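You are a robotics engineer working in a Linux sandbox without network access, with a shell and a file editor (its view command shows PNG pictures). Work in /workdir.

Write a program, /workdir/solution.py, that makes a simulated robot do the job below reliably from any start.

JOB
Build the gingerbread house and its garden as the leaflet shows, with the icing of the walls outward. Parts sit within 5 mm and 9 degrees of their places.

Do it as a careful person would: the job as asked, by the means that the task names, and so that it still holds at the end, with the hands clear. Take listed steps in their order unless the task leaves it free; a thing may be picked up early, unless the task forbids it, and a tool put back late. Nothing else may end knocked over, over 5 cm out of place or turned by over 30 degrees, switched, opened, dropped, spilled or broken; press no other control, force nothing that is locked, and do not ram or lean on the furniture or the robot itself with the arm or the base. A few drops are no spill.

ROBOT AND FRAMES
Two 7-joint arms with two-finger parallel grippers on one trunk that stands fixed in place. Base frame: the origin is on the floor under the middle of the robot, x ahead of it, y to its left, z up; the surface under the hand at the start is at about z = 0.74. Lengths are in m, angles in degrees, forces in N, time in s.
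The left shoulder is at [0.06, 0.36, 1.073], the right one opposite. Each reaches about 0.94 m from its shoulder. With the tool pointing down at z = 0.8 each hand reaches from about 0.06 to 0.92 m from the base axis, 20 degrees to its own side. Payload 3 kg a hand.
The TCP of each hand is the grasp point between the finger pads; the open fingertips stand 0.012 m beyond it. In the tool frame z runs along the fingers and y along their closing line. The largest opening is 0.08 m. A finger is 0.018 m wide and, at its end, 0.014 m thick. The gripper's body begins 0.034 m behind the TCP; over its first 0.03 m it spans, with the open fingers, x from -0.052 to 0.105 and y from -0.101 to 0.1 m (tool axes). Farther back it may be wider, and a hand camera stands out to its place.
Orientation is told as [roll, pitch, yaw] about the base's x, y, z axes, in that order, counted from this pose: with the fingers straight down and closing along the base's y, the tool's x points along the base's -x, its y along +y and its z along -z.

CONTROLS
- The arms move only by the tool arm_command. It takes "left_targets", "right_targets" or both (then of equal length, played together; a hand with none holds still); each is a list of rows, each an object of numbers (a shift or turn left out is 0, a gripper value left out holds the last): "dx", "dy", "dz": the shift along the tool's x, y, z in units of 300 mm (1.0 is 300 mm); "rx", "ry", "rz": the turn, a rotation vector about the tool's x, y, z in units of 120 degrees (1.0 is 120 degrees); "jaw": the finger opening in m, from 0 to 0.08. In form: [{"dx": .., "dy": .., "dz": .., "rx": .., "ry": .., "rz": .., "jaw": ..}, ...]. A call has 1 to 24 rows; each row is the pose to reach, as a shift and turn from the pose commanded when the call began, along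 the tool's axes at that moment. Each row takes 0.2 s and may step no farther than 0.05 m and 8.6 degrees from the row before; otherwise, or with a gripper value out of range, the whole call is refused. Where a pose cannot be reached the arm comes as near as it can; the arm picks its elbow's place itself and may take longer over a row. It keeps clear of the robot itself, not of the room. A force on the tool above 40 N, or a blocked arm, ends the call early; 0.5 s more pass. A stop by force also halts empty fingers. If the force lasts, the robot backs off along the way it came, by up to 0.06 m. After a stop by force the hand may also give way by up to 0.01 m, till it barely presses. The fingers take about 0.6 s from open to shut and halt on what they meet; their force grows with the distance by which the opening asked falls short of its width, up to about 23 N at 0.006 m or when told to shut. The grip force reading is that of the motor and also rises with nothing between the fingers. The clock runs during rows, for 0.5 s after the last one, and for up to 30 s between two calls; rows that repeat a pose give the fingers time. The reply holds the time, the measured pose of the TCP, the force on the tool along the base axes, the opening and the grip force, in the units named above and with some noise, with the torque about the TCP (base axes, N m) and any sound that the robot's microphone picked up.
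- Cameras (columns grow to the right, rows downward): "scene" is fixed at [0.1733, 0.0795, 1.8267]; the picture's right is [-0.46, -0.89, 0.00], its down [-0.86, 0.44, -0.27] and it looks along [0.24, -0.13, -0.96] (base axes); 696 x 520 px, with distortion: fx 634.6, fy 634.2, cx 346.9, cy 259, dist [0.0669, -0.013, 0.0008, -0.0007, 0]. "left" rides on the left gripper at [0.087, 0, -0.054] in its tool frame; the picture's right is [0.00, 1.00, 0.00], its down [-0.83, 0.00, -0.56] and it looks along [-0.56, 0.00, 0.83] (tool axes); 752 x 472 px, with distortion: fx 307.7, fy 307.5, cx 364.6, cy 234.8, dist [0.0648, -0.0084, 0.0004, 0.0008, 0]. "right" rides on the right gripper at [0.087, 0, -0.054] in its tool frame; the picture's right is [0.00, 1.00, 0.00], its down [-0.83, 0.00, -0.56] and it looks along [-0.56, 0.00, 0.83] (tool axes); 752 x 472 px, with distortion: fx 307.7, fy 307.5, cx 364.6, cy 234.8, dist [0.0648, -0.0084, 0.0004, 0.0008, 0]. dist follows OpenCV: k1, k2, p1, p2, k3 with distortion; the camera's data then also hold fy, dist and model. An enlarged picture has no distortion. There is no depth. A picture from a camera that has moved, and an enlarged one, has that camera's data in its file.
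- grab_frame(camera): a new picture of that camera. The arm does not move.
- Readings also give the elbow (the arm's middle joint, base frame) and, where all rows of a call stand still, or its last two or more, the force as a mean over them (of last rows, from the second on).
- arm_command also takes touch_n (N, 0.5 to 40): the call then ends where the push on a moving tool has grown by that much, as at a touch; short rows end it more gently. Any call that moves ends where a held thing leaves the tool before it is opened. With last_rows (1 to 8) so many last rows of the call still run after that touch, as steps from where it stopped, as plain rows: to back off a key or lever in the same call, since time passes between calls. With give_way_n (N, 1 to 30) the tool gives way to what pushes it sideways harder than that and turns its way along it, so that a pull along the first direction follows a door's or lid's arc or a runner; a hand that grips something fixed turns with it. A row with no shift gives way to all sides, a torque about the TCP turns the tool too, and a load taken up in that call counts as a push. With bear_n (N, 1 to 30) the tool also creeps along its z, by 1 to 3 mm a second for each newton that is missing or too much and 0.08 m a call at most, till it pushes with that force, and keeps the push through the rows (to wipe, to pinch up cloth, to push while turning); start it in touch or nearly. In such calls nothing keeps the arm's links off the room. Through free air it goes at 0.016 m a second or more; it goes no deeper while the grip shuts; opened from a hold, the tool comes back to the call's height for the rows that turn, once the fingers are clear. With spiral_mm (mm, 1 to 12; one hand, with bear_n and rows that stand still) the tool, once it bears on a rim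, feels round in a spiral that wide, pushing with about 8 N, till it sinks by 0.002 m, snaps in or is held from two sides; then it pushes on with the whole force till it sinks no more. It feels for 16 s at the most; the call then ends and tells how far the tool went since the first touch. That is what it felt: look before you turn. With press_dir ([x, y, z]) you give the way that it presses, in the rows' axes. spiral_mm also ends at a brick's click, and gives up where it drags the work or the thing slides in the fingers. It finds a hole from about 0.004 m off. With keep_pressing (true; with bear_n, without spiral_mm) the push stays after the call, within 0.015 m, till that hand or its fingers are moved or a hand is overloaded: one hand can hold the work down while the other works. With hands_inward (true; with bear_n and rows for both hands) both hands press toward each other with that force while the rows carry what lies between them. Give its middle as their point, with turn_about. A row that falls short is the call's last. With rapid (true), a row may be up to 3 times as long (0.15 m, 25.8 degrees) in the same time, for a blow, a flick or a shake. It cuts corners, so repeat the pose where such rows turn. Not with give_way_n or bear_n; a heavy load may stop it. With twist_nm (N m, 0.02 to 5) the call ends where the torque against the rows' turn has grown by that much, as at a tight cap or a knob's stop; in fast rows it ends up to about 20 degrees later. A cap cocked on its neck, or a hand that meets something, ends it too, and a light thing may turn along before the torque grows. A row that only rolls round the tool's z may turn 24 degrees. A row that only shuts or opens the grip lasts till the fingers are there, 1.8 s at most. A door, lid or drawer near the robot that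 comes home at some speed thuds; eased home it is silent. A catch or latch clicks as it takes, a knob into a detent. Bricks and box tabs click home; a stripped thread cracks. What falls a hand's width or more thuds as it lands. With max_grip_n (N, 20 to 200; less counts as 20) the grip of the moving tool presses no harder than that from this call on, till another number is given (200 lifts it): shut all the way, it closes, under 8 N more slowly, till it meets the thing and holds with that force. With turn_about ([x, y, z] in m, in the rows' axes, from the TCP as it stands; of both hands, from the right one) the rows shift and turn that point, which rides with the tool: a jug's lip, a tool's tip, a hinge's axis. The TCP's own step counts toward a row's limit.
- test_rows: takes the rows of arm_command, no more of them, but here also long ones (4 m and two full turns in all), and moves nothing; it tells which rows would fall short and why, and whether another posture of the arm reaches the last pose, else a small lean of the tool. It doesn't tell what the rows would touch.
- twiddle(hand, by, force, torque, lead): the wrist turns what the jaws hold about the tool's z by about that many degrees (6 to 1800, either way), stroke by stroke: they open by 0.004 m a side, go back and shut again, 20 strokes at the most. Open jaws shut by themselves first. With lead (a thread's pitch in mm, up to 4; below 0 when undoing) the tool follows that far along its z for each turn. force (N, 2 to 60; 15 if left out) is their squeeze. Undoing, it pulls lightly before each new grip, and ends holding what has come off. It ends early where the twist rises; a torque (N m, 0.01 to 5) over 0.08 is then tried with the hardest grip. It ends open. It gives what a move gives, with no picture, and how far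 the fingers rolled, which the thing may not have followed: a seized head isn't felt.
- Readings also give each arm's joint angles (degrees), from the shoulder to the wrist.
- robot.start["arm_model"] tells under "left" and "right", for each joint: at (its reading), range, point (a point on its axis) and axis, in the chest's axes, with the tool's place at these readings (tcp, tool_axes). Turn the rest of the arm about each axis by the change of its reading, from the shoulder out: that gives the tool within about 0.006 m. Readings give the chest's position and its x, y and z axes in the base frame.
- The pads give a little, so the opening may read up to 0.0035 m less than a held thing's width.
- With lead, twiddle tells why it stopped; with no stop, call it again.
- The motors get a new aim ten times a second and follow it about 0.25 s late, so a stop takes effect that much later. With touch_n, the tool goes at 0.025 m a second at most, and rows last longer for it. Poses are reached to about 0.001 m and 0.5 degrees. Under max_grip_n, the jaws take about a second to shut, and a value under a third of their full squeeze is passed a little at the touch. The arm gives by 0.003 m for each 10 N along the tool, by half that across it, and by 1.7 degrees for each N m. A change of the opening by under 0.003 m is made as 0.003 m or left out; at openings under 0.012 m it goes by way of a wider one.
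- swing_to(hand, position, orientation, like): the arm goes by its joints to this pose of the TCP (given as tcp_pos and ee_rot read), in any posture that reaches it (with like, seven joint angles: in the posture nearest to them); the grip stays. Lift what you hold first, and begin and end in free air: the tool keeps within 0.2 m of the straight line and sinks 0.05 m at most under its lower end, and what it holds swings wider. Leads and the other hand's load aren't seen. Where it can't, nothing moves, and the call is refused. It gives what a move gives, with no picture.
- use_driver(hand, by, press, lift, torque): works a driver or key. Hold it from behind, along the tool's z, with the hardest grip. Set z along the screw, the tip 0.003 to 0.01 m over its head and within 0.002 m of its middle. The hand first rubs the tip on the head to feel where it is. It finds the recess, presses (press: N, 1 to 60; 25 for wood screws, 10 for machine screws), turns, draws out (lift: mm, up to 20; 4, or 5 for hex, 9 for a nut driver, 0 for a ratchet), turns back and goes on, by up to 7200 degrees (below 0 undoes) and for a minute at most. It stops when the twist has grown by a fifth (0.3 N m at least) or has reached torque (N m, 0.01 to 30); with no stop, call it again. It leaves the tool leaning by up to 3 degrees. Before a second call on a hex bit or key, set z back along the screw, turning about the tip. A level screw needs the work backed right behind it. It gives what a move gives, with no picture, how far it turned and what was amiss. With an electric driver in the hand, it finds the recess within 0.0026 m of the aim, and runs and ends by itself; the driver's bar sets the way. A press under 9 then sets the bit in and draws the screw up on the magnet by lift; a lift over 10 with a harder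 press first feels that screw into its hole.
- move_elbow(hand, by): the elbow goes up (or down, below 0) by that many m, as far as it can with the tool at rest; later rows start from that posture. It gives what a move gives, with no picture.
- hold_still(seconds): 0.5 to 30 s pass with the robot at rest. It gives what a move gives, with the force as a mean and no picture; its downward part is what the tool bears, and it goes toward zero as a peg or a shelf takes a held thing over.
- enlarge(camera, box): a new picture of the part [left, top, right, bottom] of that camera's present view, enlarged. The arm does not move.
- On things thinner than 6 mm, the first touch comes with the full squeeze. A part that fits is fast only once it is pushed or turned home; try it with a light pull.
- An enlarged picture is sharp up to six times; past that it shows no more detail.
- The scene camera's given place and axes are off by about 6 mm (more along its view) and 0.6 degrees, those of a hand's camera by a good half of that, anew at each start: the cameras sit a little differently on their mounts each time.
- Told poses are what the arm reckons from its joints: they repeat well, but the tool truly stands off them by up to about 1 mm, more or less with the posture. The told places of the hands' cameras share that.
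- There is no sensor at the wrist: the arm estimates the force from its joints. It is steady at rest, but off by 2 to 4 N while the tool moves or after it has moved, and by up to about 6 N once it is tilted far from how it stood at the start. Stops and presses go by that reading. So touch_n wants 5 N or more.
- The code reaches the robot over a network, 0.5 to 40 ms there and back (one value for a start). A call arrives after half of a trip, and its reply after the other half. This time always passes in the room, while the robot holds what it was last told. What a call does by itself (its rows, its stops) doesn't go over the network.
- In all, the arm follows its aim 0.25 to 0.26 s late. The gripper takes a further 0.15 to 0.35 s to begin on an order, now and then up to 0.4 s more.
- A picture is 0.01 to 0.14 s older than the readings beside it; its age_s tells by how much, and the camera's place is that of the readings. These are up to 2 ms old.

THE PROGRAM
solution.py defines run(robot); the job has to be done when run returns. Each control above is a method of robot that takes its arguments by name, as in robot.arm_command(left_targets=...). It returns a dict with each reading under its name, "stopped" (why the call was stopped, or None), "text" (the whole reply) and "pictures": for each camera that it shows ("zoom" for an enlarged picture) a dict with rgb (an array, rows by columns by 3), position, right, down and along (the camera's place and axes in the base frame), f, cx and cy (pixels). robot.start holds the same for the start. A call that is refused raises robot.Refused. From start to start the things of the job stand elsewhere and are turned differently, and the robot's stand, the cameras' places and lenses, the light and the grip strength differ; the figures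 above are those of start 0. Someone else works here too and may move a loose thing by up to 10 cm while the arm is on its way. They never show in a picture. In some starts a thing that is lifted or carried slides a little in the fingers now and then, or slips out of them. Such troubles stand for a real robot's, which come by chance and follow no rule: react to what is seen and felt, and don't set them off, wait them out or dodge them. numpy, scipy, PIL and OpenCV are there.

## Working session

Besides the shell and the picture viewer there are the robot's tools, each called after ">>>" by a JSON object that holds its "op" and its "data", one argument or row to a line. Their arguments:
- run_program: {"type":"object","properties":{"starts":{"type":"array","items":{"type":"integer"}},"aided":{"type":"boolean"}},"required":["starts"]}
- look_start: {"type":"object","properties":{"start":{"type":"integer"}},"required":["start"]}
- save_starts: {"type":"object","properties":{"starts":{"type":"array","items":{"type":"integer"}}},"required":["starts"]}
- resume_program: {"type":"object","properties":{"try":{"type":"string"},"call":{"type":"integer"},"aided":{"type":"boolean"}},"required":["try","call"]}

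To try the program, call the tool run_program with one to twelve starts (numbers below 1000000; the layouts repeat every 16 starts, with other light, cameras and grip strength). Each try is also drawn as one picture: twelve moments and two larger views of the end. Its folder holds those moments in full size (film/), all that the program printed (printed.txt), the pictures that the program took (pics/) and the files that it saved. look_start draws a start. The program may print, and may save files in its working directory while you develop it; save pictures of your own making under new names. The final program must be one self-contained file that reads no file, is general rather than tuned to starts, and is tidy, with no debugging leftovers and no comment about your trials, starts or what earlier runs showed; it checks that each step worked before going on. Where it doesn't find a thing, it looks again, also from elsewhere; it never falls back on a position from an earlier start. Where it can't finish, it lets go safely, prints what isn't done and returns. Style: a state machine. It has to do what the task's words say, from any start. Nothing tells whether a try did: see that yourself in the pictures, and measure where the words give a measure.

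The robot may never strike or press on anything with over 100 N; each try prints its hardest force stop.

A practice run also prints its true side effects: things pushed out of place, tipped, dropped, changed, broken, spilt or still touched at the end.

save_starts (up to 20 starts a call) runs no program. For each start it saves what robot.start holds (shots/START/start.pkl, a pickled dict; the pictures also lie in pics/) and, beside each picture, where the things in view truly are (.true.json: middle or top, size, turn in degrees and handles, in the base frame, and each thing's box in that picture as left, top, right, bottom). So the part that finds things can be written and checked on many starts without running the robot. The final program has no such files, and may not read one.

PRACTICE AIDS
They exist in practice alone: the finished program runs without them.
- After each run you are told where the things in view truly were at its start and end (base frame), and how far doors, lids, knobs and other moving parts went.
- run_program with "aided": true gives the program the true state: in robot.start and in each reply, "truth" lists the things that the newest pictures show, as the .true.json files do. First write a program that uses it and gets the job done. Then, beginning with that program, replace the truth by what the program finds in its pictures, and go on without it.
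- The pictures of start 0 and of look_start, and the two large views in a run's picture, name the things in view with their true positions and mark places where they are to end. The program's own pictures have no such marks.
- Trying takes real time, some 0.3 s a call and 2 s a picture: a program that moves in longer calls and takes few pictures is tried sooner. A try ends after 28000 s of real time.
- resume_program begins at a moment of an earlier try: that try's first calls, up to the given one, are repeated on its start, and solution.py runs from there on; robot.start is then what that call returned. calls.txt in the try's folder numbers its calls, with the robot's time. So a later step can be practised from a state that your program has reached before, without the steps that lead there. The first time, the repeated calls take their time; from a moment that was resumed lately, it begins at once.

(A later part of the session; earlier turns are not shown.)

>>> {"op": "run_program", "data": {
  "starts": [80,81,82,83,84,85,86,87,91,94,95,88],
  "aided": false
}}

```text
start 80: the program ran to its end; ended at 1695 s after 971 calls; force stops 0; side effects: none; picture: runs/029_start80/film.png
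truly, at the start (base frame, m): iced house base middle [0.47, -0.006, 0.75], turned -88.0 degrees; back gable middle [0.596, 0.32, 0.798], turned -90.0 degrees; front gable middle [0.54, 0.237, 0.798], turned -90.0 degrees; side wall middle [0.486, 0.332, 0.781], turned -90.0 degrees; side wall middle [0.485, 0.226, 0.781], turned -90.0 degrees; lower tree half middle [0.431, 0.333, 0.783], turned -90.0 degrees; gingerbread fence middle [0.376, 0.333, 0.767], turned -90.0 degrees; lower tree half middle [0.43, 0.227, 0.783], turned -90.0 degrees; gingerbread fence middle [0.375, 0.227, 0.767], turned -90.0 degrees; upper tree half middle [0.595, 0.208, 0.782], turned -90.0 degrees; roof panel middle [0.567, -0.263, 0.769], turned -90.0 degrees; candy cane middle [0.429, -0.248, 0.782], turned -90.0 degrees; upper tree half middle [0.541, 0.349, 0.782], turned -90.0 degrees; roof panel middle [0.599, -0.389, 0.769], turned 169.0 degrees; candy cane middle [0.429, -0.384, 0.782], turned -90.0 degrees; sugar stick middle [0.47, -0.175, 0.747], turned 4.0 degrees
truly, at the end (base frame, m): iced house base middle [0.47, -0.006, 0.75], turned -88.0 degrees; back gable middle [0.547, -0.002, 0.8], turned 93.0 degrees; front gable middle [0.454, -0.007, 0.8], turned -87.0 degrees; side wall middle [0.502, -0.047, 0.783], turned 2.0 degrees; lower tree half middle [0.509, 0.104, 0.785], turned 92.0 degrees; gingerbread fence middle [0.377, 0.088, 0.769], turned -88.0 degrees; lower tree half middle [0.518, -0.112, 0.785], turned -88.0 degrees; gingerbread fence middle [0.384, -0.107, 0.769], turned -88.0 degrees; upper tree half middle [0.51, 0.104, 0.798], turned 3.0 degrees; roof panel middle [0.498, 0.032, 0.844], turned -87.0 degrees; candy cane middle [0.422, -0.084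, 0.784], turned -87.0 degrees; upper tree half middle [0.517, -0.112, 0.798], turned -178.0 degrees; roof panel middle [0.502, -0.041, 0.844], turned -87.0 degrees; candy cane middle [0.415, 0.068, 0.784], turned 91.0 degrees; sugar stick middle [0.501, -0.004, 0.861], turned -177.0 degrees; red gumdrop middle [0.417, 0.013, 0.764], turned -8.0 degrees

start 81: the program ran to its end; ended at 1698 s after 988 calls; force stops 0; side effects: none; picture: runs/029_start81/film.png
truly, at the start (base frame, m): iced house base middle [0.439, 0.036, 0.75], turned -96.0 degrees; back gable middle [0.555, 0.367, 0.798], turned -90.0 degrees; front gable middle [0.5, 0.283, 0.798], turned -90.0 degrees; side wall middle [0.445, 0.378, 0.781], turned -90.0 degrees; side wall middle [0.445, 0.272, 0.781], turned -90.0 degrees; lower tree half middle [0.39, 0.378, 0.783], turned -90.0 degrees; gingerbread fence middle [0.335, 0.378, 0.767], turned -90.0 degrees; lower tree half middle [0.39, 0.272, 0.783], turned -90.0 degrees; gingerbread fence middle [0.335, 0.272, 0.767], turned -90.0 degrees; upper tree half middle [0.555, 0.255, 0.782], turned -90.0 degrees; roof panel middle [0.52, -0.216, 0.769], turned -110.0 degrees; candy cane middle [0.371, -0.204, 0.782], turned -92.0 degrees; upper tree half middle [0.5, 0.395, 0.782], turned -90.0 degrees; roof panel middle [0.505, -0.326, 0.769], turned -92.0 degrees; candy cane middle [0.367, -0.34, 0.782], turned -91.0 degrees; sugar stick middle [0.417, -0.272, 0.765], turned -92.0 degrees
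truly, at the end (base frame, m): iced house base middle [0.439, 0.036, 0.75], turned -96.0 degrees; back gable middle [0.515, 0.028, 0.8], turned 84.0 degrees; front gable middle [0.423, 0.038, 0.8], turned -96.0 degrees; side wall middle [0.464, -0.009, 0.783], turned -6.0 degrees; lower tree half middle [0.494, 0.139, 0.785], turned 84.0 degrees; gingerbread fence middle [0.359, 0.143, 0.769], turned -96.0 degrees; lower tree half middle [0.472, -0.076, 0.785], turned -96.0 degrees; gingerbread fence middle [0.339, -0.052, 0.769], turned -96.0 degrees; upper tree half middle [0.494, 0.139, 0.798], turned -6.0 degrees; roof panel middle [0.473, 0.07, 0.844], turned -96.0 degrees; candy cane middle [0.395, 0.117, 0.784], turned 85.0 degrees; upper tree half middle [0.472, -0.076, 0.798], turned 174.0 degrees; roof panel middle [0.465, -0.003, 0.844], turned -96.0 degrees; candy cane middle [0.379, -0.034, 0.784], turned -97.0 degrees; sugar stick middle [0.469, 0.033, 0.861], turned -6.0 degrees; red gumdrop middle [0.347, 0.024, 0.764], turned -164.0 degrees

start 82: the program ran to its end; ended at 1521 s after 882 calls; force stops 0; side effects: none; picture: runs/029_start82/film.png
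truly, at the start (base frame, m): iced house base middle [0.565, -0.07, 0.75], turned -90.0 degrees; back gable middle [0.667, 0.257, 0.798], turned -92.0 degrees; front gable middle [0.609, 0.175, 0.798], turned -92.0 degrees; side wall middle [0.557, 0.271, 0.781], turned -92.0 degrees; side wall middle [0.554, 0.166, 0.781], turned -92.0 degrees; lower tree half middle [0.502, 0.273, 0.783], turned -92.0 degrees; gingerbread fence middle [0.447, 0.275, 0.767], turned -92.0 degrees; lower tree half middle [0.499, 0.167, 0.783], turned -92.0 degrees; gingerbread fence middle [0.444, 0.169, 0.767], turned -92.0 degrees; upper tree half middle [0.663, 0.145, 0.782], turned -92.0 degrees; roof panel middle [0.61, -0.32, 0.769], turned -91.0 degrees; upper tree half middle [0.612, 0.287, 0.782], turned -92.0 degrees; roof panel middle [0.608, -0.424, 0.769], turned -91.0 degrees; candy cane middle [0.469, -0.439, 0.782], turned -91.0 degrees; sugar stick middle [0.519, -0.37, 0.765], turned -91.0 degrees; red gumdrop middle [0.592, -0.25, 0.75], turned 143.0 degrees
truly, at the end (base frame, m): iced house base middle [0.565, -0.07, 0.75], turned -90.0 degrees; back gable middle [0.641, -0.069, 0.8], turned 90.0 degrees; front gable middle [0.549, -0.069, 0.8], turned -90.0 degrees; side wall middle [0.594, -0.028, 0.783], turned 180.0 degrees; side wall middle [0.594, -0.111, 0.783], turned 0.0 degrees; lower tree half middle [0.609, 0.038, 0.785], turned 90.0 degrees; gingerbread fence middle [0.475, 0.028, 0.769], turned -90.0 degrees; lower tree half middle [0.609, -0.177, 0.785], turned -90.0 degrees; gingerbread fence middle [0.475, -0.167, 0.769], turned -90.0 degrees; upper tree half middle [0.609, -0.178, 0.798], turned 180.0 degrees; roof panel middle [0.594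, -0.033, 0.844], turned -90.0 degrees; candy cane middle [0.513, -0.146, 0.784], turned -91.0 degrees; upper tree half middle [0.608, 0.038, 0.798], turned 180.0 degrees; roof panel middle [0.594, -0.106, 0.844], turned -90.0 degrees; candy cane middle [0.512, 0.006, 0.784], turned 92.0 degrees; sugar stick middle [0.595, -0.069, 0.861], turned 180.0 degrees

start 83: the program ran to its end; ended at 1865 s after 978 calls; force stops 0; side effects: none; picture: runs/029_start83/film.png
truly, at the start (base frame, m): iced house base middle [0.483, -0.002, 0.75], turned -90.0 degrees; back gable middle [0.555, 0.317, 0.798], turned -90.0 degrees; front gable middle [0.5, 0.233, 0.798], turned -90.0 degrees; side wall middle [0.445, 0.328, 0.781], turned -90.0 degrees; side wall middle [0.445, 0.222, 0.781], turned -90.0 degrees; lower tree half middle [0.39, 0.328, 0.783], turned -90.0 degrees; gingerbread fence middle [0.335, 0.328, 0.767], turned -90.0 degrees; lower tree half middle [0.39, 0.222, 0.783], turned -90.0 degrees; gingerbread fence middle [0.335, 0.222, 0.767], turned -90.0 degrees; upper tree half middle [0.555, 0.205, 0.782], turned -90.0 degrees; roof panel middle [0.529, -0.273, 0.769], turned -92.0 degrees; candy cane middle [0.392, -0.255, 0.782], turned -92.0 degrees; upper tree half middle [0.5, 0.345, 0.782], turned -90.0 degrees; roof panel middle [0.565, -0.396, 0.769], turned -95.0 degrees; candy cane middle [0.388, -0.39, 0.782], turned -91.0 degrees; sugar stick middle [0.438, -0.322, 0.765], turned -92.0 degrees
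truly, at the end (base frame, m): iced house base middle [0.483, -0.002, 0.75], turned -90.0 degrees; back gable middle [0.559, -0.002, 0.8], turned 90.0 degrees; front gable middle [0.467, -0.002, 0.8], turned -90.0 degrees; side wall middle [0.512, 0.04, 0.783], turned -180.0 degrees; lower tree half middle [0.526, 0.106, 0.785], turned 90.0 degrees; gingerbread fence middle [0.335, 0.328, 0.767], turned -90.0 degrees; lower tree half middle [0.527, -0.11, 0.785], turned -90.0 degrees; gingerbread fence middle [0.335, 0.222, 0.767], turned -90.0 degrees; upper tree half middle [0.527, -0.111, 0.798], turned -180.0 degrees; roof panel middle [0.513, -0.039, 0.844], turned -90.0 degrees; candy cane middle [0.453, -0.03, 0.765], turned 22.0 degrees; upper tree half middle [0.525, 0.106, 0.798], turned 180.0 degrees; roof panel middle [0.513, 0.035, 0.844], turned -90.0 degrees; candy cane middle [0.43, 0.073, 0.784], turned 90.0 degrees; sugar stick middle [0.513, -0.002, 0.861], turned 0.0 degrees; red gumdrop middle [0.43, 0.018, 0.764], turned -152.0 degrees

start 84: the program ran to its end; ended at 1303 s after 805 calls; force stops 0; side effects: none; picture: runs/029_start84/film.png
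truly, at the start (base frame, m): iced house base middle [0.487, 0.037, 0.75], turned -94.0 degrees; back gable middle [0.555, 0.367, 0.798], turned -90.0 degrees; front gable middle [0.5, 0.283, 0.798], turned -90.0 degrees; side wall middle [0.445, 0.378, 0.781], turned -90.0 degrees; side wall middle [0.445, 0.272, 0.781], turned -90.0 degrees; lower tree half middle [0.39, 0.378, 0.783], turned -90.0 degrees; gingerbread fence middle [0.335, 0.378, 0.767], turned -90.0 degrees; lower tree half middle [0.39, 0.272, 0.783], turned -90.0 degrees; gingerbread fence middle [0.335, 0.272, 0.767], turned -90.0 degrees; upper tree half middle [0.555, 0.255, 0.782], turned -90.0 degrees; roof panel middle [0.517, -0.213, 0.769], turned -90.0 degrees; candy cane middle [0.379, -0.199, 0.782], turned -90.0 degrees; upper tree half middle [0.5, 0.395, 0.782], turned -90.0 degrees; roof panel middle [0.581, -0.334, 0.769], turned 12.0 degrees; candy cane middle [0.379, -0.335, 0.782], turned -90.0 degrees; sugar stick middle [0.427, -0.265, 0.765], turned -90.0 degrees
truly, at the end (base frame, m): iced house base middle [0.487, 0.037, 0.75], turned -94.0 degrees; back gable middle [0.563, 0.032, 0.8], turned 86.0 degrees; front gable middle [0.471, 0.039, 0.8], turned -94.0 degrees; side wall middle [0.514, -0.007, 0.783], turned -4.0 degrees; lower tree half middle [0.539, 0.141, 0.785], turned 86.0 degrees; gingerbread fence middle [0.405, 0.141, 0.769], turned -94.0 degrees; lower tree half middle [0.523, -0.074, 0.785], turned -94.0 degrees; gingerbread fence middle [0.391, -0.054, 0.769], turned -94.0 degrees; upper tree half middle [0.523, -0.074, 0.798], turned 176.0 degrees; roof panel middle [0.52, 0.072, 0.844], turned -94.0 degrees; candy cane middle [0.431, -0.035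, 0.784], turned -89.0 degrees; upper tree half middle [0.539, 0.141, 0.798], turned -4.0 degrees; roof panel middle [0.514, -0.002, 0.844], turned 86.0 degrees; candy cane middle [0.441, 0.116, 0.784], turned 85.0 degrees; sugar stick middle [0.518, 0.035, 0.861], turned -4.0 degrees; red gumdrop middle [0.396, 0.023, 0.764], turned -96.0 degrees

start 85: the program ran to its end; ended at 1719 s after 977 calls; force stops 0; side effects: none; picture: runs/029_start85/film.png
truly, at the start (base frame, m): iced house base middle [0.42, 0.025, 0.75], turned 178.0 degrees; back gable middle [0.552, 0.348, 0.798], turned -97.0 degrees; front gable middle [0.487, 0.272, 0.798], turned -97.0 degrees; side wall middle [0.445, 0.373, 0.781], turned -97.0 degrees; side wall middle [0.431, 0.268, 0.781], turned -97.0 degrees; lower tree half middle [0.39, 0.38, 0.783], turned -97.0 degrees; gingerbread fence middle [0.336, 0.388, 0.767], turned -97.0 degrees; lower tree half middle [0.376, 0.275, 0.783], turned -97.0 degrees; gingerbread fence middle [0.322, 0.282, 0.767], turned -97.0 degrees; upper tree half middle [0.538, 0.237, 0.782], turned -97.0 degrees; roof panel middle [0.535, -0.164, 0.769], turned -85.0 degrees; candy cane middle [0.379, -0.199, 0.782], turned -90.0 degrees; upper tree half middle [0.501, 0.383, 0.782], turned -97.0 degrees; roof panel middle [0.54, -0.317, 0.769], turned 28.0 degrees; candy cane middle [0.379, -0.335, 0.782], turned -90.0 degrees; sugar stick middle [0.316, -0.112, 0.747], turned -31.0 degrees
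truly, at the end (base frame, m): iced house base middle [0.42, 0.025, 0.75], turned 178.0 degrees; back gable middle [0.418, -0.05, 0.8], turned -2.0 degrees; front gable middle [0.421, 0.041, 0.8], turned 178.0 degrees; side wall middle [0.377, -0.003, 0.783], turned -92.0 degrees; lower tree half middle [0.526, -0.022, 0.785], turned -2.0 degrees; gingerbread fence middle [0.521, 0.111, 0.769], turned 178.0 degrees; lower tree half middle [0.31, -0.015, 0.785], turned 178.0 degrees; gingerbread fence middle [0.325, 0.117, 0.769], turned 179.0 degrees; upper tree half middle [0.311, -0.015, 0.798], turned -92.0 degrees; roof panel middle [0.456, -0.006, 0.844], turned 178.0 degrees; candy cane middle [0.497, 0.074, 0.784], turned -2.0 degrees; upper tree half middle [0.527, -0.023, 0.798], turned -93.0 degrees; roof panel middle [0.383, -0.003, 0.844], turned 178.0 degrees; candy cane middle [0.346, 0.08, 0.784], turned 178.0 degrees; sugar stick middle [0.419, -0.005, 0.861], turned -92.0 degrees; red gumdrop middle [0.442, 0.076, 0.764], turned 172.0 degrees

start 86: the program ran to its end; ended at 1340 s after 771 calls; force stops 0; side effects: house fir0 broken; picture: runs/029_start86/film.png
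truly, at the start (base frame, m): iced house base middle [0.584, -0.016, 0.75], turned -91.0 degrees; back gable middle [0.654, 0.319, 0.798], turned -88.0 degrees; front gable middle [0.602, 0.233, 0.798], turned -88.0 degrees; side wall middle [0.544, 0.326, 0.781], turned -88.0 degrees; side wall middle [0.548, 0.22, 0.781], turned -88.0 degrees; lower tree half middle [0.489, 0.324, 0.783], turned -88.0 degrees; gingerbread fence middle [0.434, 0.322, 0.767], turned -88.0 degrees; lower tree half middle [0.493, 0.218, 0.783], turned -88.0 degrees; gingerbread fence middle [0.438, 0.216, 0.767], turned -88.0 degrees; upper tree half middle [0.658, 0.207, 0.782], turned -88.0 degrees; roof panel middle [0.616, -0.272, 0.769], turned -89.0 degrees; candy cane middle [0.477, -0.259, 0.782], turned -89.0 degrees; upper tree half middle [0.598, 0.345, 0.782], turned -88.0 degrees; roof panel middle [0.663, -0.387, 0.769], turned 150.0 degrees; candy cane middle [0.479, -0.395, 0.782], turned -89.0 degrees; sugar stick middle [0.526, -0.325, 0.765], turned -89.0 degrees
truly, at the end (base frame, m): iced house base middle [0.584, -0.016, 0.75], turned -91.0 degrees; back gable middle [0.66, -0.018, 0.8], turned 89.0 degrees; front gable middle [0.568, -0.016, 0.8], turned -91.0 degrees; side wall middle [0.615, 0.024, 0.783], turned 179.0 degrees; side wall middle [0.613, -0.059, 0.783], turned -1.0 degrees; lower tree half middle [0.63, 0.091, 0.785], turned 89.0 degrees; gingerbread fence middle [0.496, 0.084, 0.769], turned -91.0 degrees; lower tree half middle [0.626, -0.125, 0.785], turned -91.0 degrees; gingerbread fence middle [0.492, -0.113, 0.769], turned -91.0 degrees; upper tree half middle [0.626, -0.125, 0.798], turned 179.0 degrees; roof panel middle [0.615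, 0.02, 0.844], turned -91.0 degrees; candy cane middle [0.531, -0.09, 0.784], turned -91.0 degrees; upper tree half middle [0.629, 0.092, 0.798], turned -1.0 degrees; roof panel middle [0.613, -0.054, 0.844], turned -91.0 degrees; candy cane middle [0.534, 0.06, 0.784], turned 89.0 degrees; sugar stick middle [0.615, -0.017, 0.861], turned -1.0 degrees

start 87: the program ran to its end; ended at 1669 s after 908 calls; force stops 0; side effects: none; picture: runs/029_start87/film.png
truly, at the start (base frame, m): iced house base middle [0.471, -0.118, 0.75], turned -89.0 degrees; back gable middle [0.55, 0.205, 0.798], turned -94.0 degrees; front gable middle [0.488, 0.126, 0.798], turned -94.0 degrees; side wall middle [0.441, 0.225, 0.781], turned -94.0 degrees; side wall middle [0.433, 0.119, 0.781], turned -94.0 degrees; lower tree half middle [0.386, 0.229, 0.783], turned -94.0 degrees; gingerbread fence middle [0.331, 0.233, 0.767], turned -94.0 degrees; lower tree half middle [0.378, 0.123, 0.783], turned -94.0 degrees; gingerbread fence middle [0.323, 0.128, 0.767], turned -94.0 degrees; upper tree half middle [0.541, 0.094, 0.782], turned -94.0 degrees; roof panel middle [0.514, -0.376, 0.769], turned -92.0 degrees; candy cane middle [0.376, -0.357, 0.782], turned -92.0 degrees; upper tree half middle [0.497, 0.238, 0.782], turned -94.0 degrees; roof panel middle [0.586, -0.504, 0.768], turned -116.0 degrees; candy cane middle [0.371, -0.493, 0.782], turned -92.0 degrees; sugar stick middle [0.422, -0.425, 0.765], turned -92.0 degrees
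truly, at the end (base frame, m): iced house base middle [0.471, -0.118, 0.75], turned -90.0 degrees; back gable middle [0.547, -0.117, 0.8], turned 90.0 degrees; front gable middle [0.454, -0.118, 0.8], turned -90.0 degrees; side wall middle [0.5, -0.16, 0.783], turned 1.0 degrees; lower tree half middle [0.513, -0.01, 0.785], turned 91.0 degrees; gingerbread fence middle [0.381, -0.02, 0.769], turned -90.0 degrees; lower tree half middle [0.515, -0.225, 0.785], turned -89.0 degrees; gingerbread fence middle [0.382, -0.217, 0.769], turned -90.0 degrees; upper tree half middle [0.514, -0.225, 0.798], turned -179.0 degrees; roof panel middle [0.502, -0.154, 0.844], turned -90.0 degrees; candy cane middle [0.419, -0.194, 0.784], turned -89.0 degrees; upper tree half middle [0.513, -0.01, 0.798], turned -179.0 degrees; roof panel middle [0.5, -0.081, 0.844], turned -90.0 degrees; candy cane middle [0.418, -0.043, 0.784], turned 91.0 degrees; sugar stick middle [0.501, -0.118, 0.861], turned 0.0 degrees; red gumdrop middle [0.381, -0.14, 0.764], turned -100.0 degrees

start 91: the program ran to its end; ended at 1633 s after 845 calls; force stops 0; side effects: none; picture: runs/029_start91/film.png
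truly, at the start (base frame, m): iced house base middle [0.567, -0.053, 0.75], turned 91.0 degrees; back gable middle [0.655, 0.267, 0.798], turned -90.0 degrees; front gable middle [0.6, 0.183, 0.798], turned -90.0 degrees; side wall middle [0.545, 0.278, 0.781], turned -90.0 degrees; side wall middle [0.545, 0.172, 0.781], turned -90.0 degrees; lower tree half middle [0.49, 0.278, 0.783], turned -90.0 degrees; gingerbread fence middle [0.435, 0.278, 0.767], turned -90.0 degrees; lower tree half middle [0.49, 0.172, 0.783], turned -90.0 degrees; gingerbread fence middle [0.435, 0.172, 0.767], turned -90.0 degrees; upper tree half middle [0.655, 0.155, 0.782], turned -90.0 degrees; roof panel middle [0.625, -0.291, 0.769], turned 144.0 degrees; candy cane middle [0.476, -0.306, 0.782], turned -92.0 degrees; upper tree half middle [0.6, 0.295, 0.782], turned -90.0 degrees; roof panel middle [0.611, -0.428, 0.769], turned -91.0 degrees; candy cane middle [0.473, -0.442, 0.782], turned -91.0 degrees; sugar stick middle [0.522, -0.374, 0.765], turned -91.0 degrees
truly, at the end (base frame, m): iced house base middle [0.567, -0.053, 0.75], turned 91.0 degrees; back gable middle [0.491, -0.054, 0.8], turned -89.0 degrees; front gable middle [0.583, -0.053, 0.8], turned 91.0 degrees; side wall middle [0.538, -0.095, 0.783], turned 1.0 degrees; lower tree half middle [0.526, -0.161, 0.785], turned -89.0 degrees; gingerbread fence middle [0.658, -0.149, 0.769], turned 91.0 degrees; lower tree half middle [0.522, 0.054, 0.785], turned -89.0 degrees; gingerbread fence middle [0.655, 0.047, 0.769], turned 91.0 degrees; upper tree half middle [0.523, 0.055, 0.798], turned -179.0 degrees; roof panel middle [0.537, -0.017, 0.844], turned -89.0 degrees; candy cane middle [0.618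, 0.024, 0.784], turned 92.0 degrees; upper tree half middle [0.526, -0.161, 0.798], turned -179.0 degrees; roof panel middle [0.538, -0.09, 0.844], turned -89.0 degrees; candy cane middle [0.621, -0.127, 0.784], turned -89.0 degrees; sugar stick middle [0.536, -0.053, 0.861], turned 1.0 degrees; red gumdrop middle [0.62, -0.073, 0.764], turned 109.0 degrees

start 94: the program ran to its end; ended at 1441 s after 818 calls; force stops 0; side effects: none; picture: runs/029_start94/film.png
truly, at the start (base frame, m): iced house base middle [0.478, -0.104, 0.75], turned -88.0 degrees; back gable middle [0.555, 0.217, 0.798], turned -90.0 degrees; front gable middle [0.5, 0.133, 0.798], turned -90.0 degrees; side wall middle [0.445, 0.228, 0.781], turned -90.0 degrees; side wall middle [0.445, 0.122, 0.781], turned -90.0 degrees; lower tree half middle [0.39, 0.228, 0.783], turned -90.0 degrees; gingerbread fence middle [0.335, 0.228, 0.767], turned -90.0 degrees; lower tree half middle [0.39, 0.122, 0.783], turned -90.0 degrees; gingerbread fence middle [0.335, 0.122, 0.767], turned -90.0 degrees; upper tree half middle [0.555, 0.105, 0.782], turned -90.0 degrees; roof panel middle [0.491, -0.369, 0.769], turned -89.0 degrees; candy cane middle [0.353, -0.357, 0.782], turned -89.0 degrees; upper tree half middle [0.5, 0.245, 0.782], turned -90.0 degrees; roof panel middle [0.577, -0.481, 0.767], turned -97.0 degrees; candy cane middle [0.355, -0.493, 0.782], turned -89.0 degrees; sugar stick middle [0.402, -0.423, 0.765], turned -89.0 degrees
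truly, at the end (base frame, m): iced house base middle [0.478, -0.104, 0.75], turned -88.0 degrees; back gable middle [0.554, -0.102, 0.8], turned 92.0 degrees; front gable middle [0.462, -0.105, 0.8], turned -88.0 degrees; side wall middle [0.507, -0.061, 0.783], turned -178.0 degrees; side wall middle [0.509, -0.146, 0.783], turned 2.0 degrees; lower tree half middle [0.518, 0.005, 0.785], turned 92.0 degrees; gingerbread fence middle [0.385, -0.009, 0.769], turned -89.0 degrees; lower tree half middle [0.524, -0.211, 0.785], turned -88.0 degrees; gingerbread fence middle [0.39, -0.205, 0.769], turned -88.0 degrees; upper tree half middle [0.524, -0.211, 0.798], turned -178.0 degrees; roof panel middle [0.509, -0.14, 0.844], turned -88.0 degrees; candy cane middle [0.428, -0.181, 0.784], turned -88.0 degrees; upper tree half middle [0.518, 0.005, 0.798], turned -178.0 degrees; roof panel middle [0.508, -0.067, 0.844], turned 92.0 degrees; candy cane middle [0.424, -0.03, 0.784], turned 92.0 degrees; sugar stick middle [0.508, -0.103, 0.861], turned 2.0 degrees

start 95: the program ran to its end; ended at 1342 s after 796 calls; force stops 0; side effects: none; picture: runs/029_start95/film.png
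truly, at the start (base frame, m): iced house base middle [0.533, 0.035, 0.75], turned -95.0 degrees; back gable middle [0.599, 0.363, 0.798], turned -92.0 degrees; front gable middle [0.542, 0.281, 0.798], turned -92.0 degrees; side wall middle [0.489, 0.377, 0.781], turned -92.0 degrees; side wall middle [0.486, 0.271, 0.781], turned -92.0 degrees; lower tree half middle [0.434, 0.379, 0.783], turned -92.0 degrees; gingerbread fence middle [0.379, 0.38, 0.767], turned -92.0 degrees; lower tree half middle [0.431, 0.273, 0.783], turned -92.0 degrees; gingerbread fence middle [0.376, 0.274, 0.767], turned -92.0 degrees; upper tree half middle [0.596, 0.251, 0.782], turned -92.0 degrees; roof panel middle [0.571, -0.234, 0.769], turned -95.0 degrees; candy cane middle [0.434, -0.207, 0.782], turned -95.0 degrees; upper tree half middle [0.545, 0.393, 0.782], turned -92.0 degrees; roof panel middle [0.561, -0.338, 0.769], turned -95.0 degrees; candy cane middle [0.422, -0.343, 0.782], turned -95.0 degrees; sugar stick middle [0.476, -0.278, 0.765], turned -95.0 degrees
truly, at the end (base frame, m): iced house base middle [0.533, 0.035, 0.75], turned -95.0 degrees; back gable middle [0.609, 0.029, 0.8], turned 85.0 degrees; front gable middle [0.517, 0.037, 0.8], turned -95.0 degrees; side wall middle [0.559, -0.009, 0.783], turned -4.0 degrees; lower tree half middle [0.585, 0.139, 0.785], turned 86.0 degrees; gingerbread fence middle [0.451, 0.14, 0.769], turned -95.0 degrees; lower tree half middle [0.567, -0.076, 0.785], turned -95.0 degrees; gingerbread fence middle [0.435, -0.055, 0.769], turned -94.0 degrees; upper tree half middle [0.567, -0.077, 0.798], turned 175.0 degrees; roof panel middle [0.566, 0.069, 0.844], turned -95.0 degrees; candy cane middle [0.475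, -0.035, 0.784], turned -95.0 degrees; upper tree half middle [0.585, 0.139, 0.798], turned -4.0 degrees; roof panel middle [0.559, -0.004, 0.844], turned -95.0 degrees; candy cane middle [0.487, 0.115, 0.784], turned 85.0 degrees; sugar stick middle [0.564, 0.033, 0.861], turned -5.0 degrees; red gumdrop middle [0.442, 0.021, 0.764], turned 132.0 degrees

start 88: the program ran to its end; ended at 613 s after 346 calls; force stops 0; side effects: none; picture: runs/029_start88/film.png
truly, at the start (base frame, m): iced house base middle [0.577, 0.043, 0.75], turned 18.0 degrees; back gable middle [0.698, 0.363, 0.798], turned -90.0 degrees; front gable middle [0.642, 0.279, 0.798], turned -90.0 degrees; side wall middle [0.588, 0.374, 0.781], turned -90.0 degrees; side wall middle [0.587, 0.268, 0.781], turned -90.0 degrees; lower tree half middle [0.533, 0.375, 0.783], turned -90.0 degrees; gingerbread fence middle [0.478, 0.375, 0.767], turned -90.0 degrees; lower tree half middle [0.532, 0.269, 0.783], turned -90.0 degrees; gingerbread fence middle [0.477, 0.269, 0.767], turned -90.0 degrees; upper tree half middle [0.697, 0.251, 0.782], turned -90.0 degrees; roof panel middle [0.669, -0.216, 0.769], turned -90.0 degrees; candy cane middle [0.531, -0.201, 0.782], turned -90.0 degrees; upper tree half middle [0.643, 0.391, 0.782], turned -90.0 degrees; roof panel middle [0.676, -0.336, 0.769], turned 25.0 degrees; candy cane middle [0.531, -0.337, 0.782], turned -90.0 degrees; sugar stick middle [0.596, -0.131, 0.747], turned -1.0 degrees
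truly, at the end (base frame, m): iced house base middle [0.577, 0.043, 0.75], turned 18.0 degrees; back gable middle [0.555, 0.115, 0.8], turned -162.0 degrees; front gable middle [0.582, 0.028, 0.8], turned 18.0 degrees; side wall middle [0.607, 0.084, 0.783], turned 107.0 degrees; side wall middle [0.528, 0.059, 0.783], turned -72.0 degrees; lower tree half middle [0.533, 0.375, 0.783], turned -90.0 degrees; gingerbread fence middle [0.478, 0.375, 0.767], turned -90.0 degrees; lower tree half middle [0.532, 0.269, 0.783], turned -90.0 degrees; gingerbread fence middle [0.477, 0.269, 0.767], turned -90.0 degrees; upper tree half middle [0.697, 0.251, 0.782], turned -90.0 degrees; roof panel middle [0.668, -0.127, 0.766], turned -92.0 degrees; candy cane middle [0.531, -0.201, 0.782], turned -90.0 degrees; upper tree half middle [0.643, 0.391, 0.782], turned -90.0 degrees; roof panel middle [0.533, 0.06, 0.844], turned -162.0 degrees; candy cane middle [0.531, -0.337, 0.782], turned -90.0 degrees; sugar stick middle [0.596, -0.129, 0.747], turned 0.0 degrees
```

```bash
cd /workdir && python dev/sum.py 029
```

```text
== 029_start80
3@148: l1.1 stop(SE171) stop(SE172) [SEAT: was held up 11 mm over its place] MEASURE@178[ -0.3 -0.2 -13. 0. -0.3 0.6]  [1. 1.2]s-0.4
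6@267: r8.9 detour(red gumdrop) r11.0  [0.5 0.4]s0.2
8@375: l1.7 stop(CA387 swing_to stopped (left hand): the held thing left the tool; the commanded pose is now the ) [CARR: the left arm was stopped: stopped (left hand): the held thing left the tool; the commanded pose is now] SEARCH@391 #234fit_=0.00 #235fit_=0.00 #236fit_=0.00 l1.3 stop(SE423)  [0.5 0.8]s0.4
11@485: r1.7 MEASURE@507[-0.3 -0.1 -1.2 0.5 -1.4 -0.2] [VERI: does not sit in its place] l1.8 MEASURE@566[ 0.6 -0. -0.6 -0.1 0.3 1.1] [VERI: does not sit in its place] l1.9 MEASURE@623[ 0.1 -0.4 -8. -1. -0.4 0.1] stop(SE643)  [2.3 8.1]s1.5
13@717: #496fit_=0.49 r2.3 MEASURE@741[-2.2 -1.2 -1.3 -1.2 0.8 0.7]  [0.7 1. ]s0.2
END calls 971 cpu 277
== 029_start81
6@222: r5.5 detour(lollipop) #157appr=0.39 r5.1 detour(lollipop) r5.4  [0.4 0.6]s0.4
11@400: r5.5 #258appr=0.41 MEASURE@422[-0.1 0.2 0. 0.2 -0.4 0.1] [VERI: does not sit in its place] l3.6 MEASURE@485[-0.2 -0.1 0.4 -0.1 0.6 1. ] [VERI: does not sit in its place]
12@532: r3.3 stop(PI549 arm_command row 7 (right hand): the held thing left the tool; the commanded pose is now th) [PICK: the right hand was held up] SEARCH@552 r3.3 MEASURE@583[-0.7 -0.9 -1.2 -0.7 -0. 1. ]  [1.5 2.9]s-0.0
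14@666: l4.8 detour(red gumdrop) r8.1 detour(red gumdrop) MEASURE@719[-0.4 -0.1 0.6 0.3 1.6 0.2] r6.3 MEASURE@764[ 1.1 0. -0.3 0.4 -2.7 0.1]  [0.4 0. ]s-0.1
17@855: cpu54.1 r4.8 detour(red gumdrop) REF874 r4.1  [0.8 0.2]s0.2
END calls 988 cpu 330
== 029_start82
11@356: r3.9 detour(lollipop) r5.6 MEASURE@407[ 0.1 0.2 0.7 -0.2 0.3 -0.9] [VERI: does not sit in its place] l2.0 MEASURE@465[ 0. -0.2 0.3 0.3 -0.4 -0. ] stop(SE483)  [0.4 0.8]s0.6
14@605: r6.5 MEASURE@627[ 1.2 0.3 0.2 1.1 -5.3 0.3]  [1.3 0.1]s-0.1
15@655: r3.9 detour(green gumdrop) r6.8  [1. 0.]s0.8
16@713: cpu42.2 r4.1 detour(green gumdrop) r3.1  [0.6 0.1]s0.9
END calls 882 cpu 278
== 029_start83
10@329: l2.3 stop(CA340 swing_to stopped (left hand): the held thing left the tool; the commanded pose is now the ) [CARR: the left arm was stopped: stopped (left hand): the held thing left the tool; the commanded pose is now] SEARCH@343 #235fit_=0.00 #236fit_=0.00 #237fit_=0.02 l6.4 MEASURE@385[-0.4 -0. -0.8 0.4 0.4 1.2]  [1.5 1.1]s0.0
11@416: cpu28.2 l5.0 detour(lollipop) r5.8 #288appr=0.30 r8.4 #290appr=0.29 r6.6 detour(lollipop in hole) stop(CA498 arm_command row 8 (right hand): the held thing left the tool; the commanded pose is now th) SOUND 498 ['heard: thud'] [CARR: the right hand was held up] SEARCH@501 #300fit_=0.00 #301fit_=0.00 r3.5 detour(lollipop) r6.3 MEASURE@557[ 0.1 -0.4 -0. -0.2 0.3 0.2]  [1.7 3.2]s0.5
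13@645: r2.8 MEASURE@667 stop(ME676 swing_to stopped (right hand): the held thing left the tool; the commanded pose is now the) [MEAS: the left arm was stopped: stopped (right hand): the held thing left the tool; the commanded pose is no] SEARCH@679 #417fit_=0.00 #418fit_=0.22 #419fit_=0.11 [SHOV: no grip would do] SEARCH@718 #433fit_=0.00 #434fit_=0.01 #435fit_=0.11 #437refi=0.42 SEARCH@749 #446fit_=0.00 #447fit_=0.00 #448fit_=0.39 [SHOV: no grip would do] [SHOV: no grip would do] [SHOV: no grip would do] [SHOV: no grip would do] SKIPPED
14@796: cpu182.6 r12.1  [0.5 0. ]s-0.1
15@828: cpu133.0 r1.7 detour(green gumdrop) cpu149.3 r11.6 stop(SE875) [SEAT: the right hand was held up] MEASURE@879[ 6.1 1.2 0.3 1.4 -18.1 -1.1] stop(SE895) [SEAT: the right hand was held up] MEASURE@899[ 10.7 0.5 -7. 0.3 -22.5 -1. ] [VERI: does not sit in its place] r13.4 detour(green gumdrop) [CARR: no free way for the right arm] [CARR: no free way for the right arm] [CARR: no free way for the right arm] MEASURE@958[ 1.3 0.2 -0.1 -0.1 -8.3 -0.1] [ALIG: the right hand was held up] [CARR: cannot be set down with this grip] [CARR: cannot be set down with this grip] [CARR: cannot be set down with this grip] LET_GO@973 stop(LE974) [LET_: the right hand was held up] [PARK: no free way for the right arm]
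END calls 978 cpu 856
== 029_start84
18@648: l3.4 stop(SE666) stop(SE667) [SEAT: was held up 10 mm over its place] MEASURE@671[ 0.7 0.3 -1.2 0.6 -0.5 0.4]  [0.8 1.2]s-0.2
19@702: l8.7 REF714 REF715 REF716 REF717 REF718 REF719 REF721 REF722 REF723 REF724 REF725 REF726 [CARR: no free way for the left arm] REF727 REF728 REF729 REF730 REF731 REF732 REF733 REF734 REF735 REF736 REF737 REF738 [CARR: no free way for the left arm] REF739 REF740 REF741 REF742 REF743 REF744 REF745 REF746 REF747 REF748 REF749 REF750 [CARR: no free way for the left arm] stop(SE756) r7.3  [0.9 0.3]s1.8
END calls 805 cpu 193
== 029_start85
1@91: l5.0 detour(sugar stick) l0.8  [0.7 1.1]s0.3
10@380: l2.1 [SEAT: the base was not seen in its place] MEASURE@413[-1.8 -0.3 -0.8 -0.7 0.6 1.6]  [1.2 0.8]s0.5
11@444: r5.5 detour(lollipop) r6.0 MEASURE@493[ 0.1 -0.6 -2.5 -0.2 0.2 0.2] [VERI: does not sit in its place] l1.0 MEASURE@552[-0.5 -0.2 0.3 0.1 0.6 0.7]  [0.4 0.9]s0.9
15@735: #487refi=0.00 SEARCH@750 r6.0  [1.3 0.1]s0.5
18@862: r3.4 stop(PI871 arm_command row 7 (right hand): the held thing left the tool; the commanded pose is now th) [PICK: the right hand was held up] MEASURE@876[ 0.8 -0.4 -18. 0.8 -1.2 -0.3] [VERI: does not sit in its place] #570fit_=0.48
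19@927: l6.0 [ALIG: the base was not seen in its place]  [0.2 0.3]s0.3
END calls 977 cpu 305
== 029_start86
17@630: r3.5 stop(CA648 arm_command row 4 (right hand): the held thing left the tool; the commanded pose is now th) [CARR: the right hand was held up] SEARCH@651 l3.5  [0.5 0.2]s-0.3
END calls 771 cpu 214
== 029_start87
6@231: r5.1 detour(lollipop) r5.4  [0.6 0.5]s0.7
14@565: cpu29.8 r3.1 detour(red gumdrop) r6.6  [1.2 0.1]s-0.8
15@625: r8.2 detour(green gumdrop) r6.9  [1. 0.1]s-0.1
16@682: r7.9 detour(green gumdrop) r3.6  [0.8 0. ]s0.3
17@740: cpu44.6 r6.9 detour(red gumdrop) MEASURE@779[-1.8 0.3 0.8 1.4 9.6 -0.1] r4.4  [0.3 0. ]s-0.1
END calls 908 cpu 369
== 029_start88
4@167: r1.5 [VERI: does not sit in its place] SEARCH@205 r1.5 stop(CA233 swing_to stopped (right hand): the held thing left the tool; the commanded pose is now the) [CARR: the right arm was stopped: stopped (right hand): the held thing left the tool; the commanded pose is n] SEARCH@237 #169fit_=0.13 #170refi=0.36 #172refi=0.00 #173refi=0.45 #175fit_=0.15 #176fit_=0.10 #177fit_=0.00 r1.9 stop(CA271) [CARR: the right hand met something on its way] stop(CA273) [CARR: the right hand was held up] stop(CA275) [CARR: the right hand was held up] MEASURE@281[-3.4 -0.1 2.7 0.9 17.8 3. ] r2.5 stop(CA323) [CARR: the right hand met something on its way] stop(CA328) [CARR: the right hand met something on its way] SKIPPED
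END calls 346 cpu 123
== 029_start91
11@354: r4.2 detour(lollipop) r5.6 MEASURE@402[-0.1 0.8 -0.1 -1. -0.2 -1.8]  [1.2 2.4]s0.5
15@569: r3.5 detour(green gumdrop) r11.5 detour(green gumdrop) [PLAN: no grip would bring to its place] cpu25.8 [PLAN: no grip would bring to its place] [PLAN: no grip would bring to its place] cpu25.8 [PLAN: no grip would bring to its place] cpu25.6 [PLAN: no grip would bring to its place] [PLAN: no grip would bring to its place] [PLAN: no grip would bring to its place] SKIPPED
16@702: r7.8 detour(green gumdrop) stop(SE726) r2.9  [0.2 0.1]s0.2
END calls 845 cpu 430
== 029_start94
4@166: r1.1 stop(CA185 arm_command row 4 (right hand): the held thing left the tool; the commanded pose is now th) [CARR: the right hand was held up] SEARCH@189 r2.2  [1.6 0.5]s0.1
11@398: r10.8 detour(lollipop) r7.3 MEASURE@446[ 0. -1.2 1.6 0.7 0.2 -0.5]  [0.5 0.9]s-0.3
17@682: cpu58.4 r5.2 detour(red gumdrop) r4.5 stop(SE735)  [0.3 0.1]s0.6
END calls 818 cpu 294
== 029_start95
0@60: l0.6 MEASURE@74[ -1.4 -0.2 -22.2 0.1 1. -0.1]  [0.6 1.1]s0.2
11@375: r10.1 detour(lollipop) r5.5 MEASURE@422[-0.1 0.5 -1.3 -0.8 5.5 -0.6]  [0.2 0.6]s0.5
17@656: cpu73.2 r6.9 detour(red gumdrop) r4.0  [0.5 0.1]s0.8
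END calls 796 cpu 274
```

```bash
cd /workdir && grep -n "opening\|SOUND\|STOP\|PICK\|SEAT\|placed" runs/029_start86/log.txt | cut -c1-150 | sed -n 1,100p; cat runs/029_start86/printed.txt | head
```

```text
63:0 PICK call 60 clock 85
65:   opening 5.9 squeeze 12 width 8
76:0 SEAT call 74 clock 135
94:   placed [0.4 0.4] short -0.0
98:1 PICK call 90 clock 159
100:   opening 6.3 squeeze 10 width 8
111:1 SEAT call 106 clock 193
125:   placed [0.3 1.4] short 0.4
130:2 PICK call 115 clock 204
132:   opening 5.9 squeeze 34 width 8
151:2 SEAT call 134 clock 242
165:   placed [0.8 1.3] short 0.0
169:3 PICK call 144 clock 255
171:   opening 5.9 squeeze 9 width 8
190:3 SEAT call 163 clock 288
207:   placed [2.2 1.3] short 0.2
214:4 PICK call 189 clock 326
216:   opening 18.5 squeeze 10 width 20
225:4 SEAT call 202 clock 352
232:   placed [0.2 0.5] short 0.2
240:5 PICK call 216 clock 373
242:   opening 18.2 squeeze 12 width 20
251:5 SEAT call 230 clock 396
258:   placed [0.6 0.2] short 0.5
265:6 PICK call 244 clock 418
267:   opening 13.2 squeeze 12 width 14
275:6 SEAT call 257 clock 440
282:   placed [0.4 0.5] short 0.1
287:7 PICK call 264 clock 448
289:   opening 7.3 squeeze 18 width 8
300:7 SEAT call 280 clock 490
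314:   placed [1.  1.3] short -0.2
318:8 PICK call 289 clock 501
320:   opening 6.3 squeeze 12 width 8
331:8 SEAT call 305 clock 531
345:   placed [0.8 0.9] short -0.0
350:9 PICK call 314 clock 542
352:   opening 6.3 squeeze 10 width 8
371:9 SEAT call 333 clock 588
383:   placed [0.7 0.7] short -0.3
387:10 PICK call 342 clock 599
389:   opening 5.9 squeeze 9 width 8
408:10 SEAT call 360 clock 628
419:   placed [2.  2.6] short 0.2
426:11 PICK call 378 clock 655
428:   opening 27.1 squeeze 11 width 29.3
464:11 SEAT call 412 clock 713
480:   placed [2.  4.1] short 1.1
486:12 PICK call 435 clock 744
488:   opening 8.9 squeeze 28 width 9.8
528:12 SEAT call 468 clock 810
544:   placed [1.5 2.5] short -0.0
551:13 PICK call 490 clock 847
553:   opening 8.9 squeeze 28 width 9.8
590:13 SEAT call 523 clock 906
606:   placed [0.7 0.8] short 0.4
613:14 PICK call 545 clock 936
615:   opening 15.5 squeeze 12 width 17.5
623:14 SEAT call 560 clock 968
633:   placed [0.5 0. ] short -1.0
642:15 PICK call 577 clock 1002
644:   opening 15.8 squeeze 9 width 17.5
651:15 SEAT call 591 clock 1036
662:   placed [1.1 0.1] short 0.1
671:16 PICK call 608 clock 1062
673:   opening 15.8 squeeze 9 width 17.5
684:16 SEAT call 621 clock 1092
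685:   STOP 623 arm_command row 7 (right hand): the force on the tool changed by as much as was asked; the commanded pose now lies on the row's line, 
699:   placed [0.5 0.1] short 0.1
706:17 PICK call 638 clock 1114
708:   opening 15.5 squeeze 12 width 17.5
710:   STOP 648 arm_command row 4 (right hand): the held thing left the tool; the commanded pose is now the measured one [array([0.1, 0.4, 0. ]), arra
726:17 PICK call 669 clock 1168
728:   opening 15.8 squeeze 10 width 17.5
739:17 SEAT call 685 clock 1203
753:   placed [0.5 0.2] short -0.3
757:18 PICK call 694 clock 1213
759:   opening 7.3 squeeze 18 width 8
770:18 SEAT call 708 clock 1240
784:   placed [0.2 0.5] short 0.2
788:19 PICK call 717 clock 1251
790:   opening 5.9 squeeze 9 width 8
801:19 SEAT call 731 clock 1274
819:   placed [0.7 0.7] short -0.7
```

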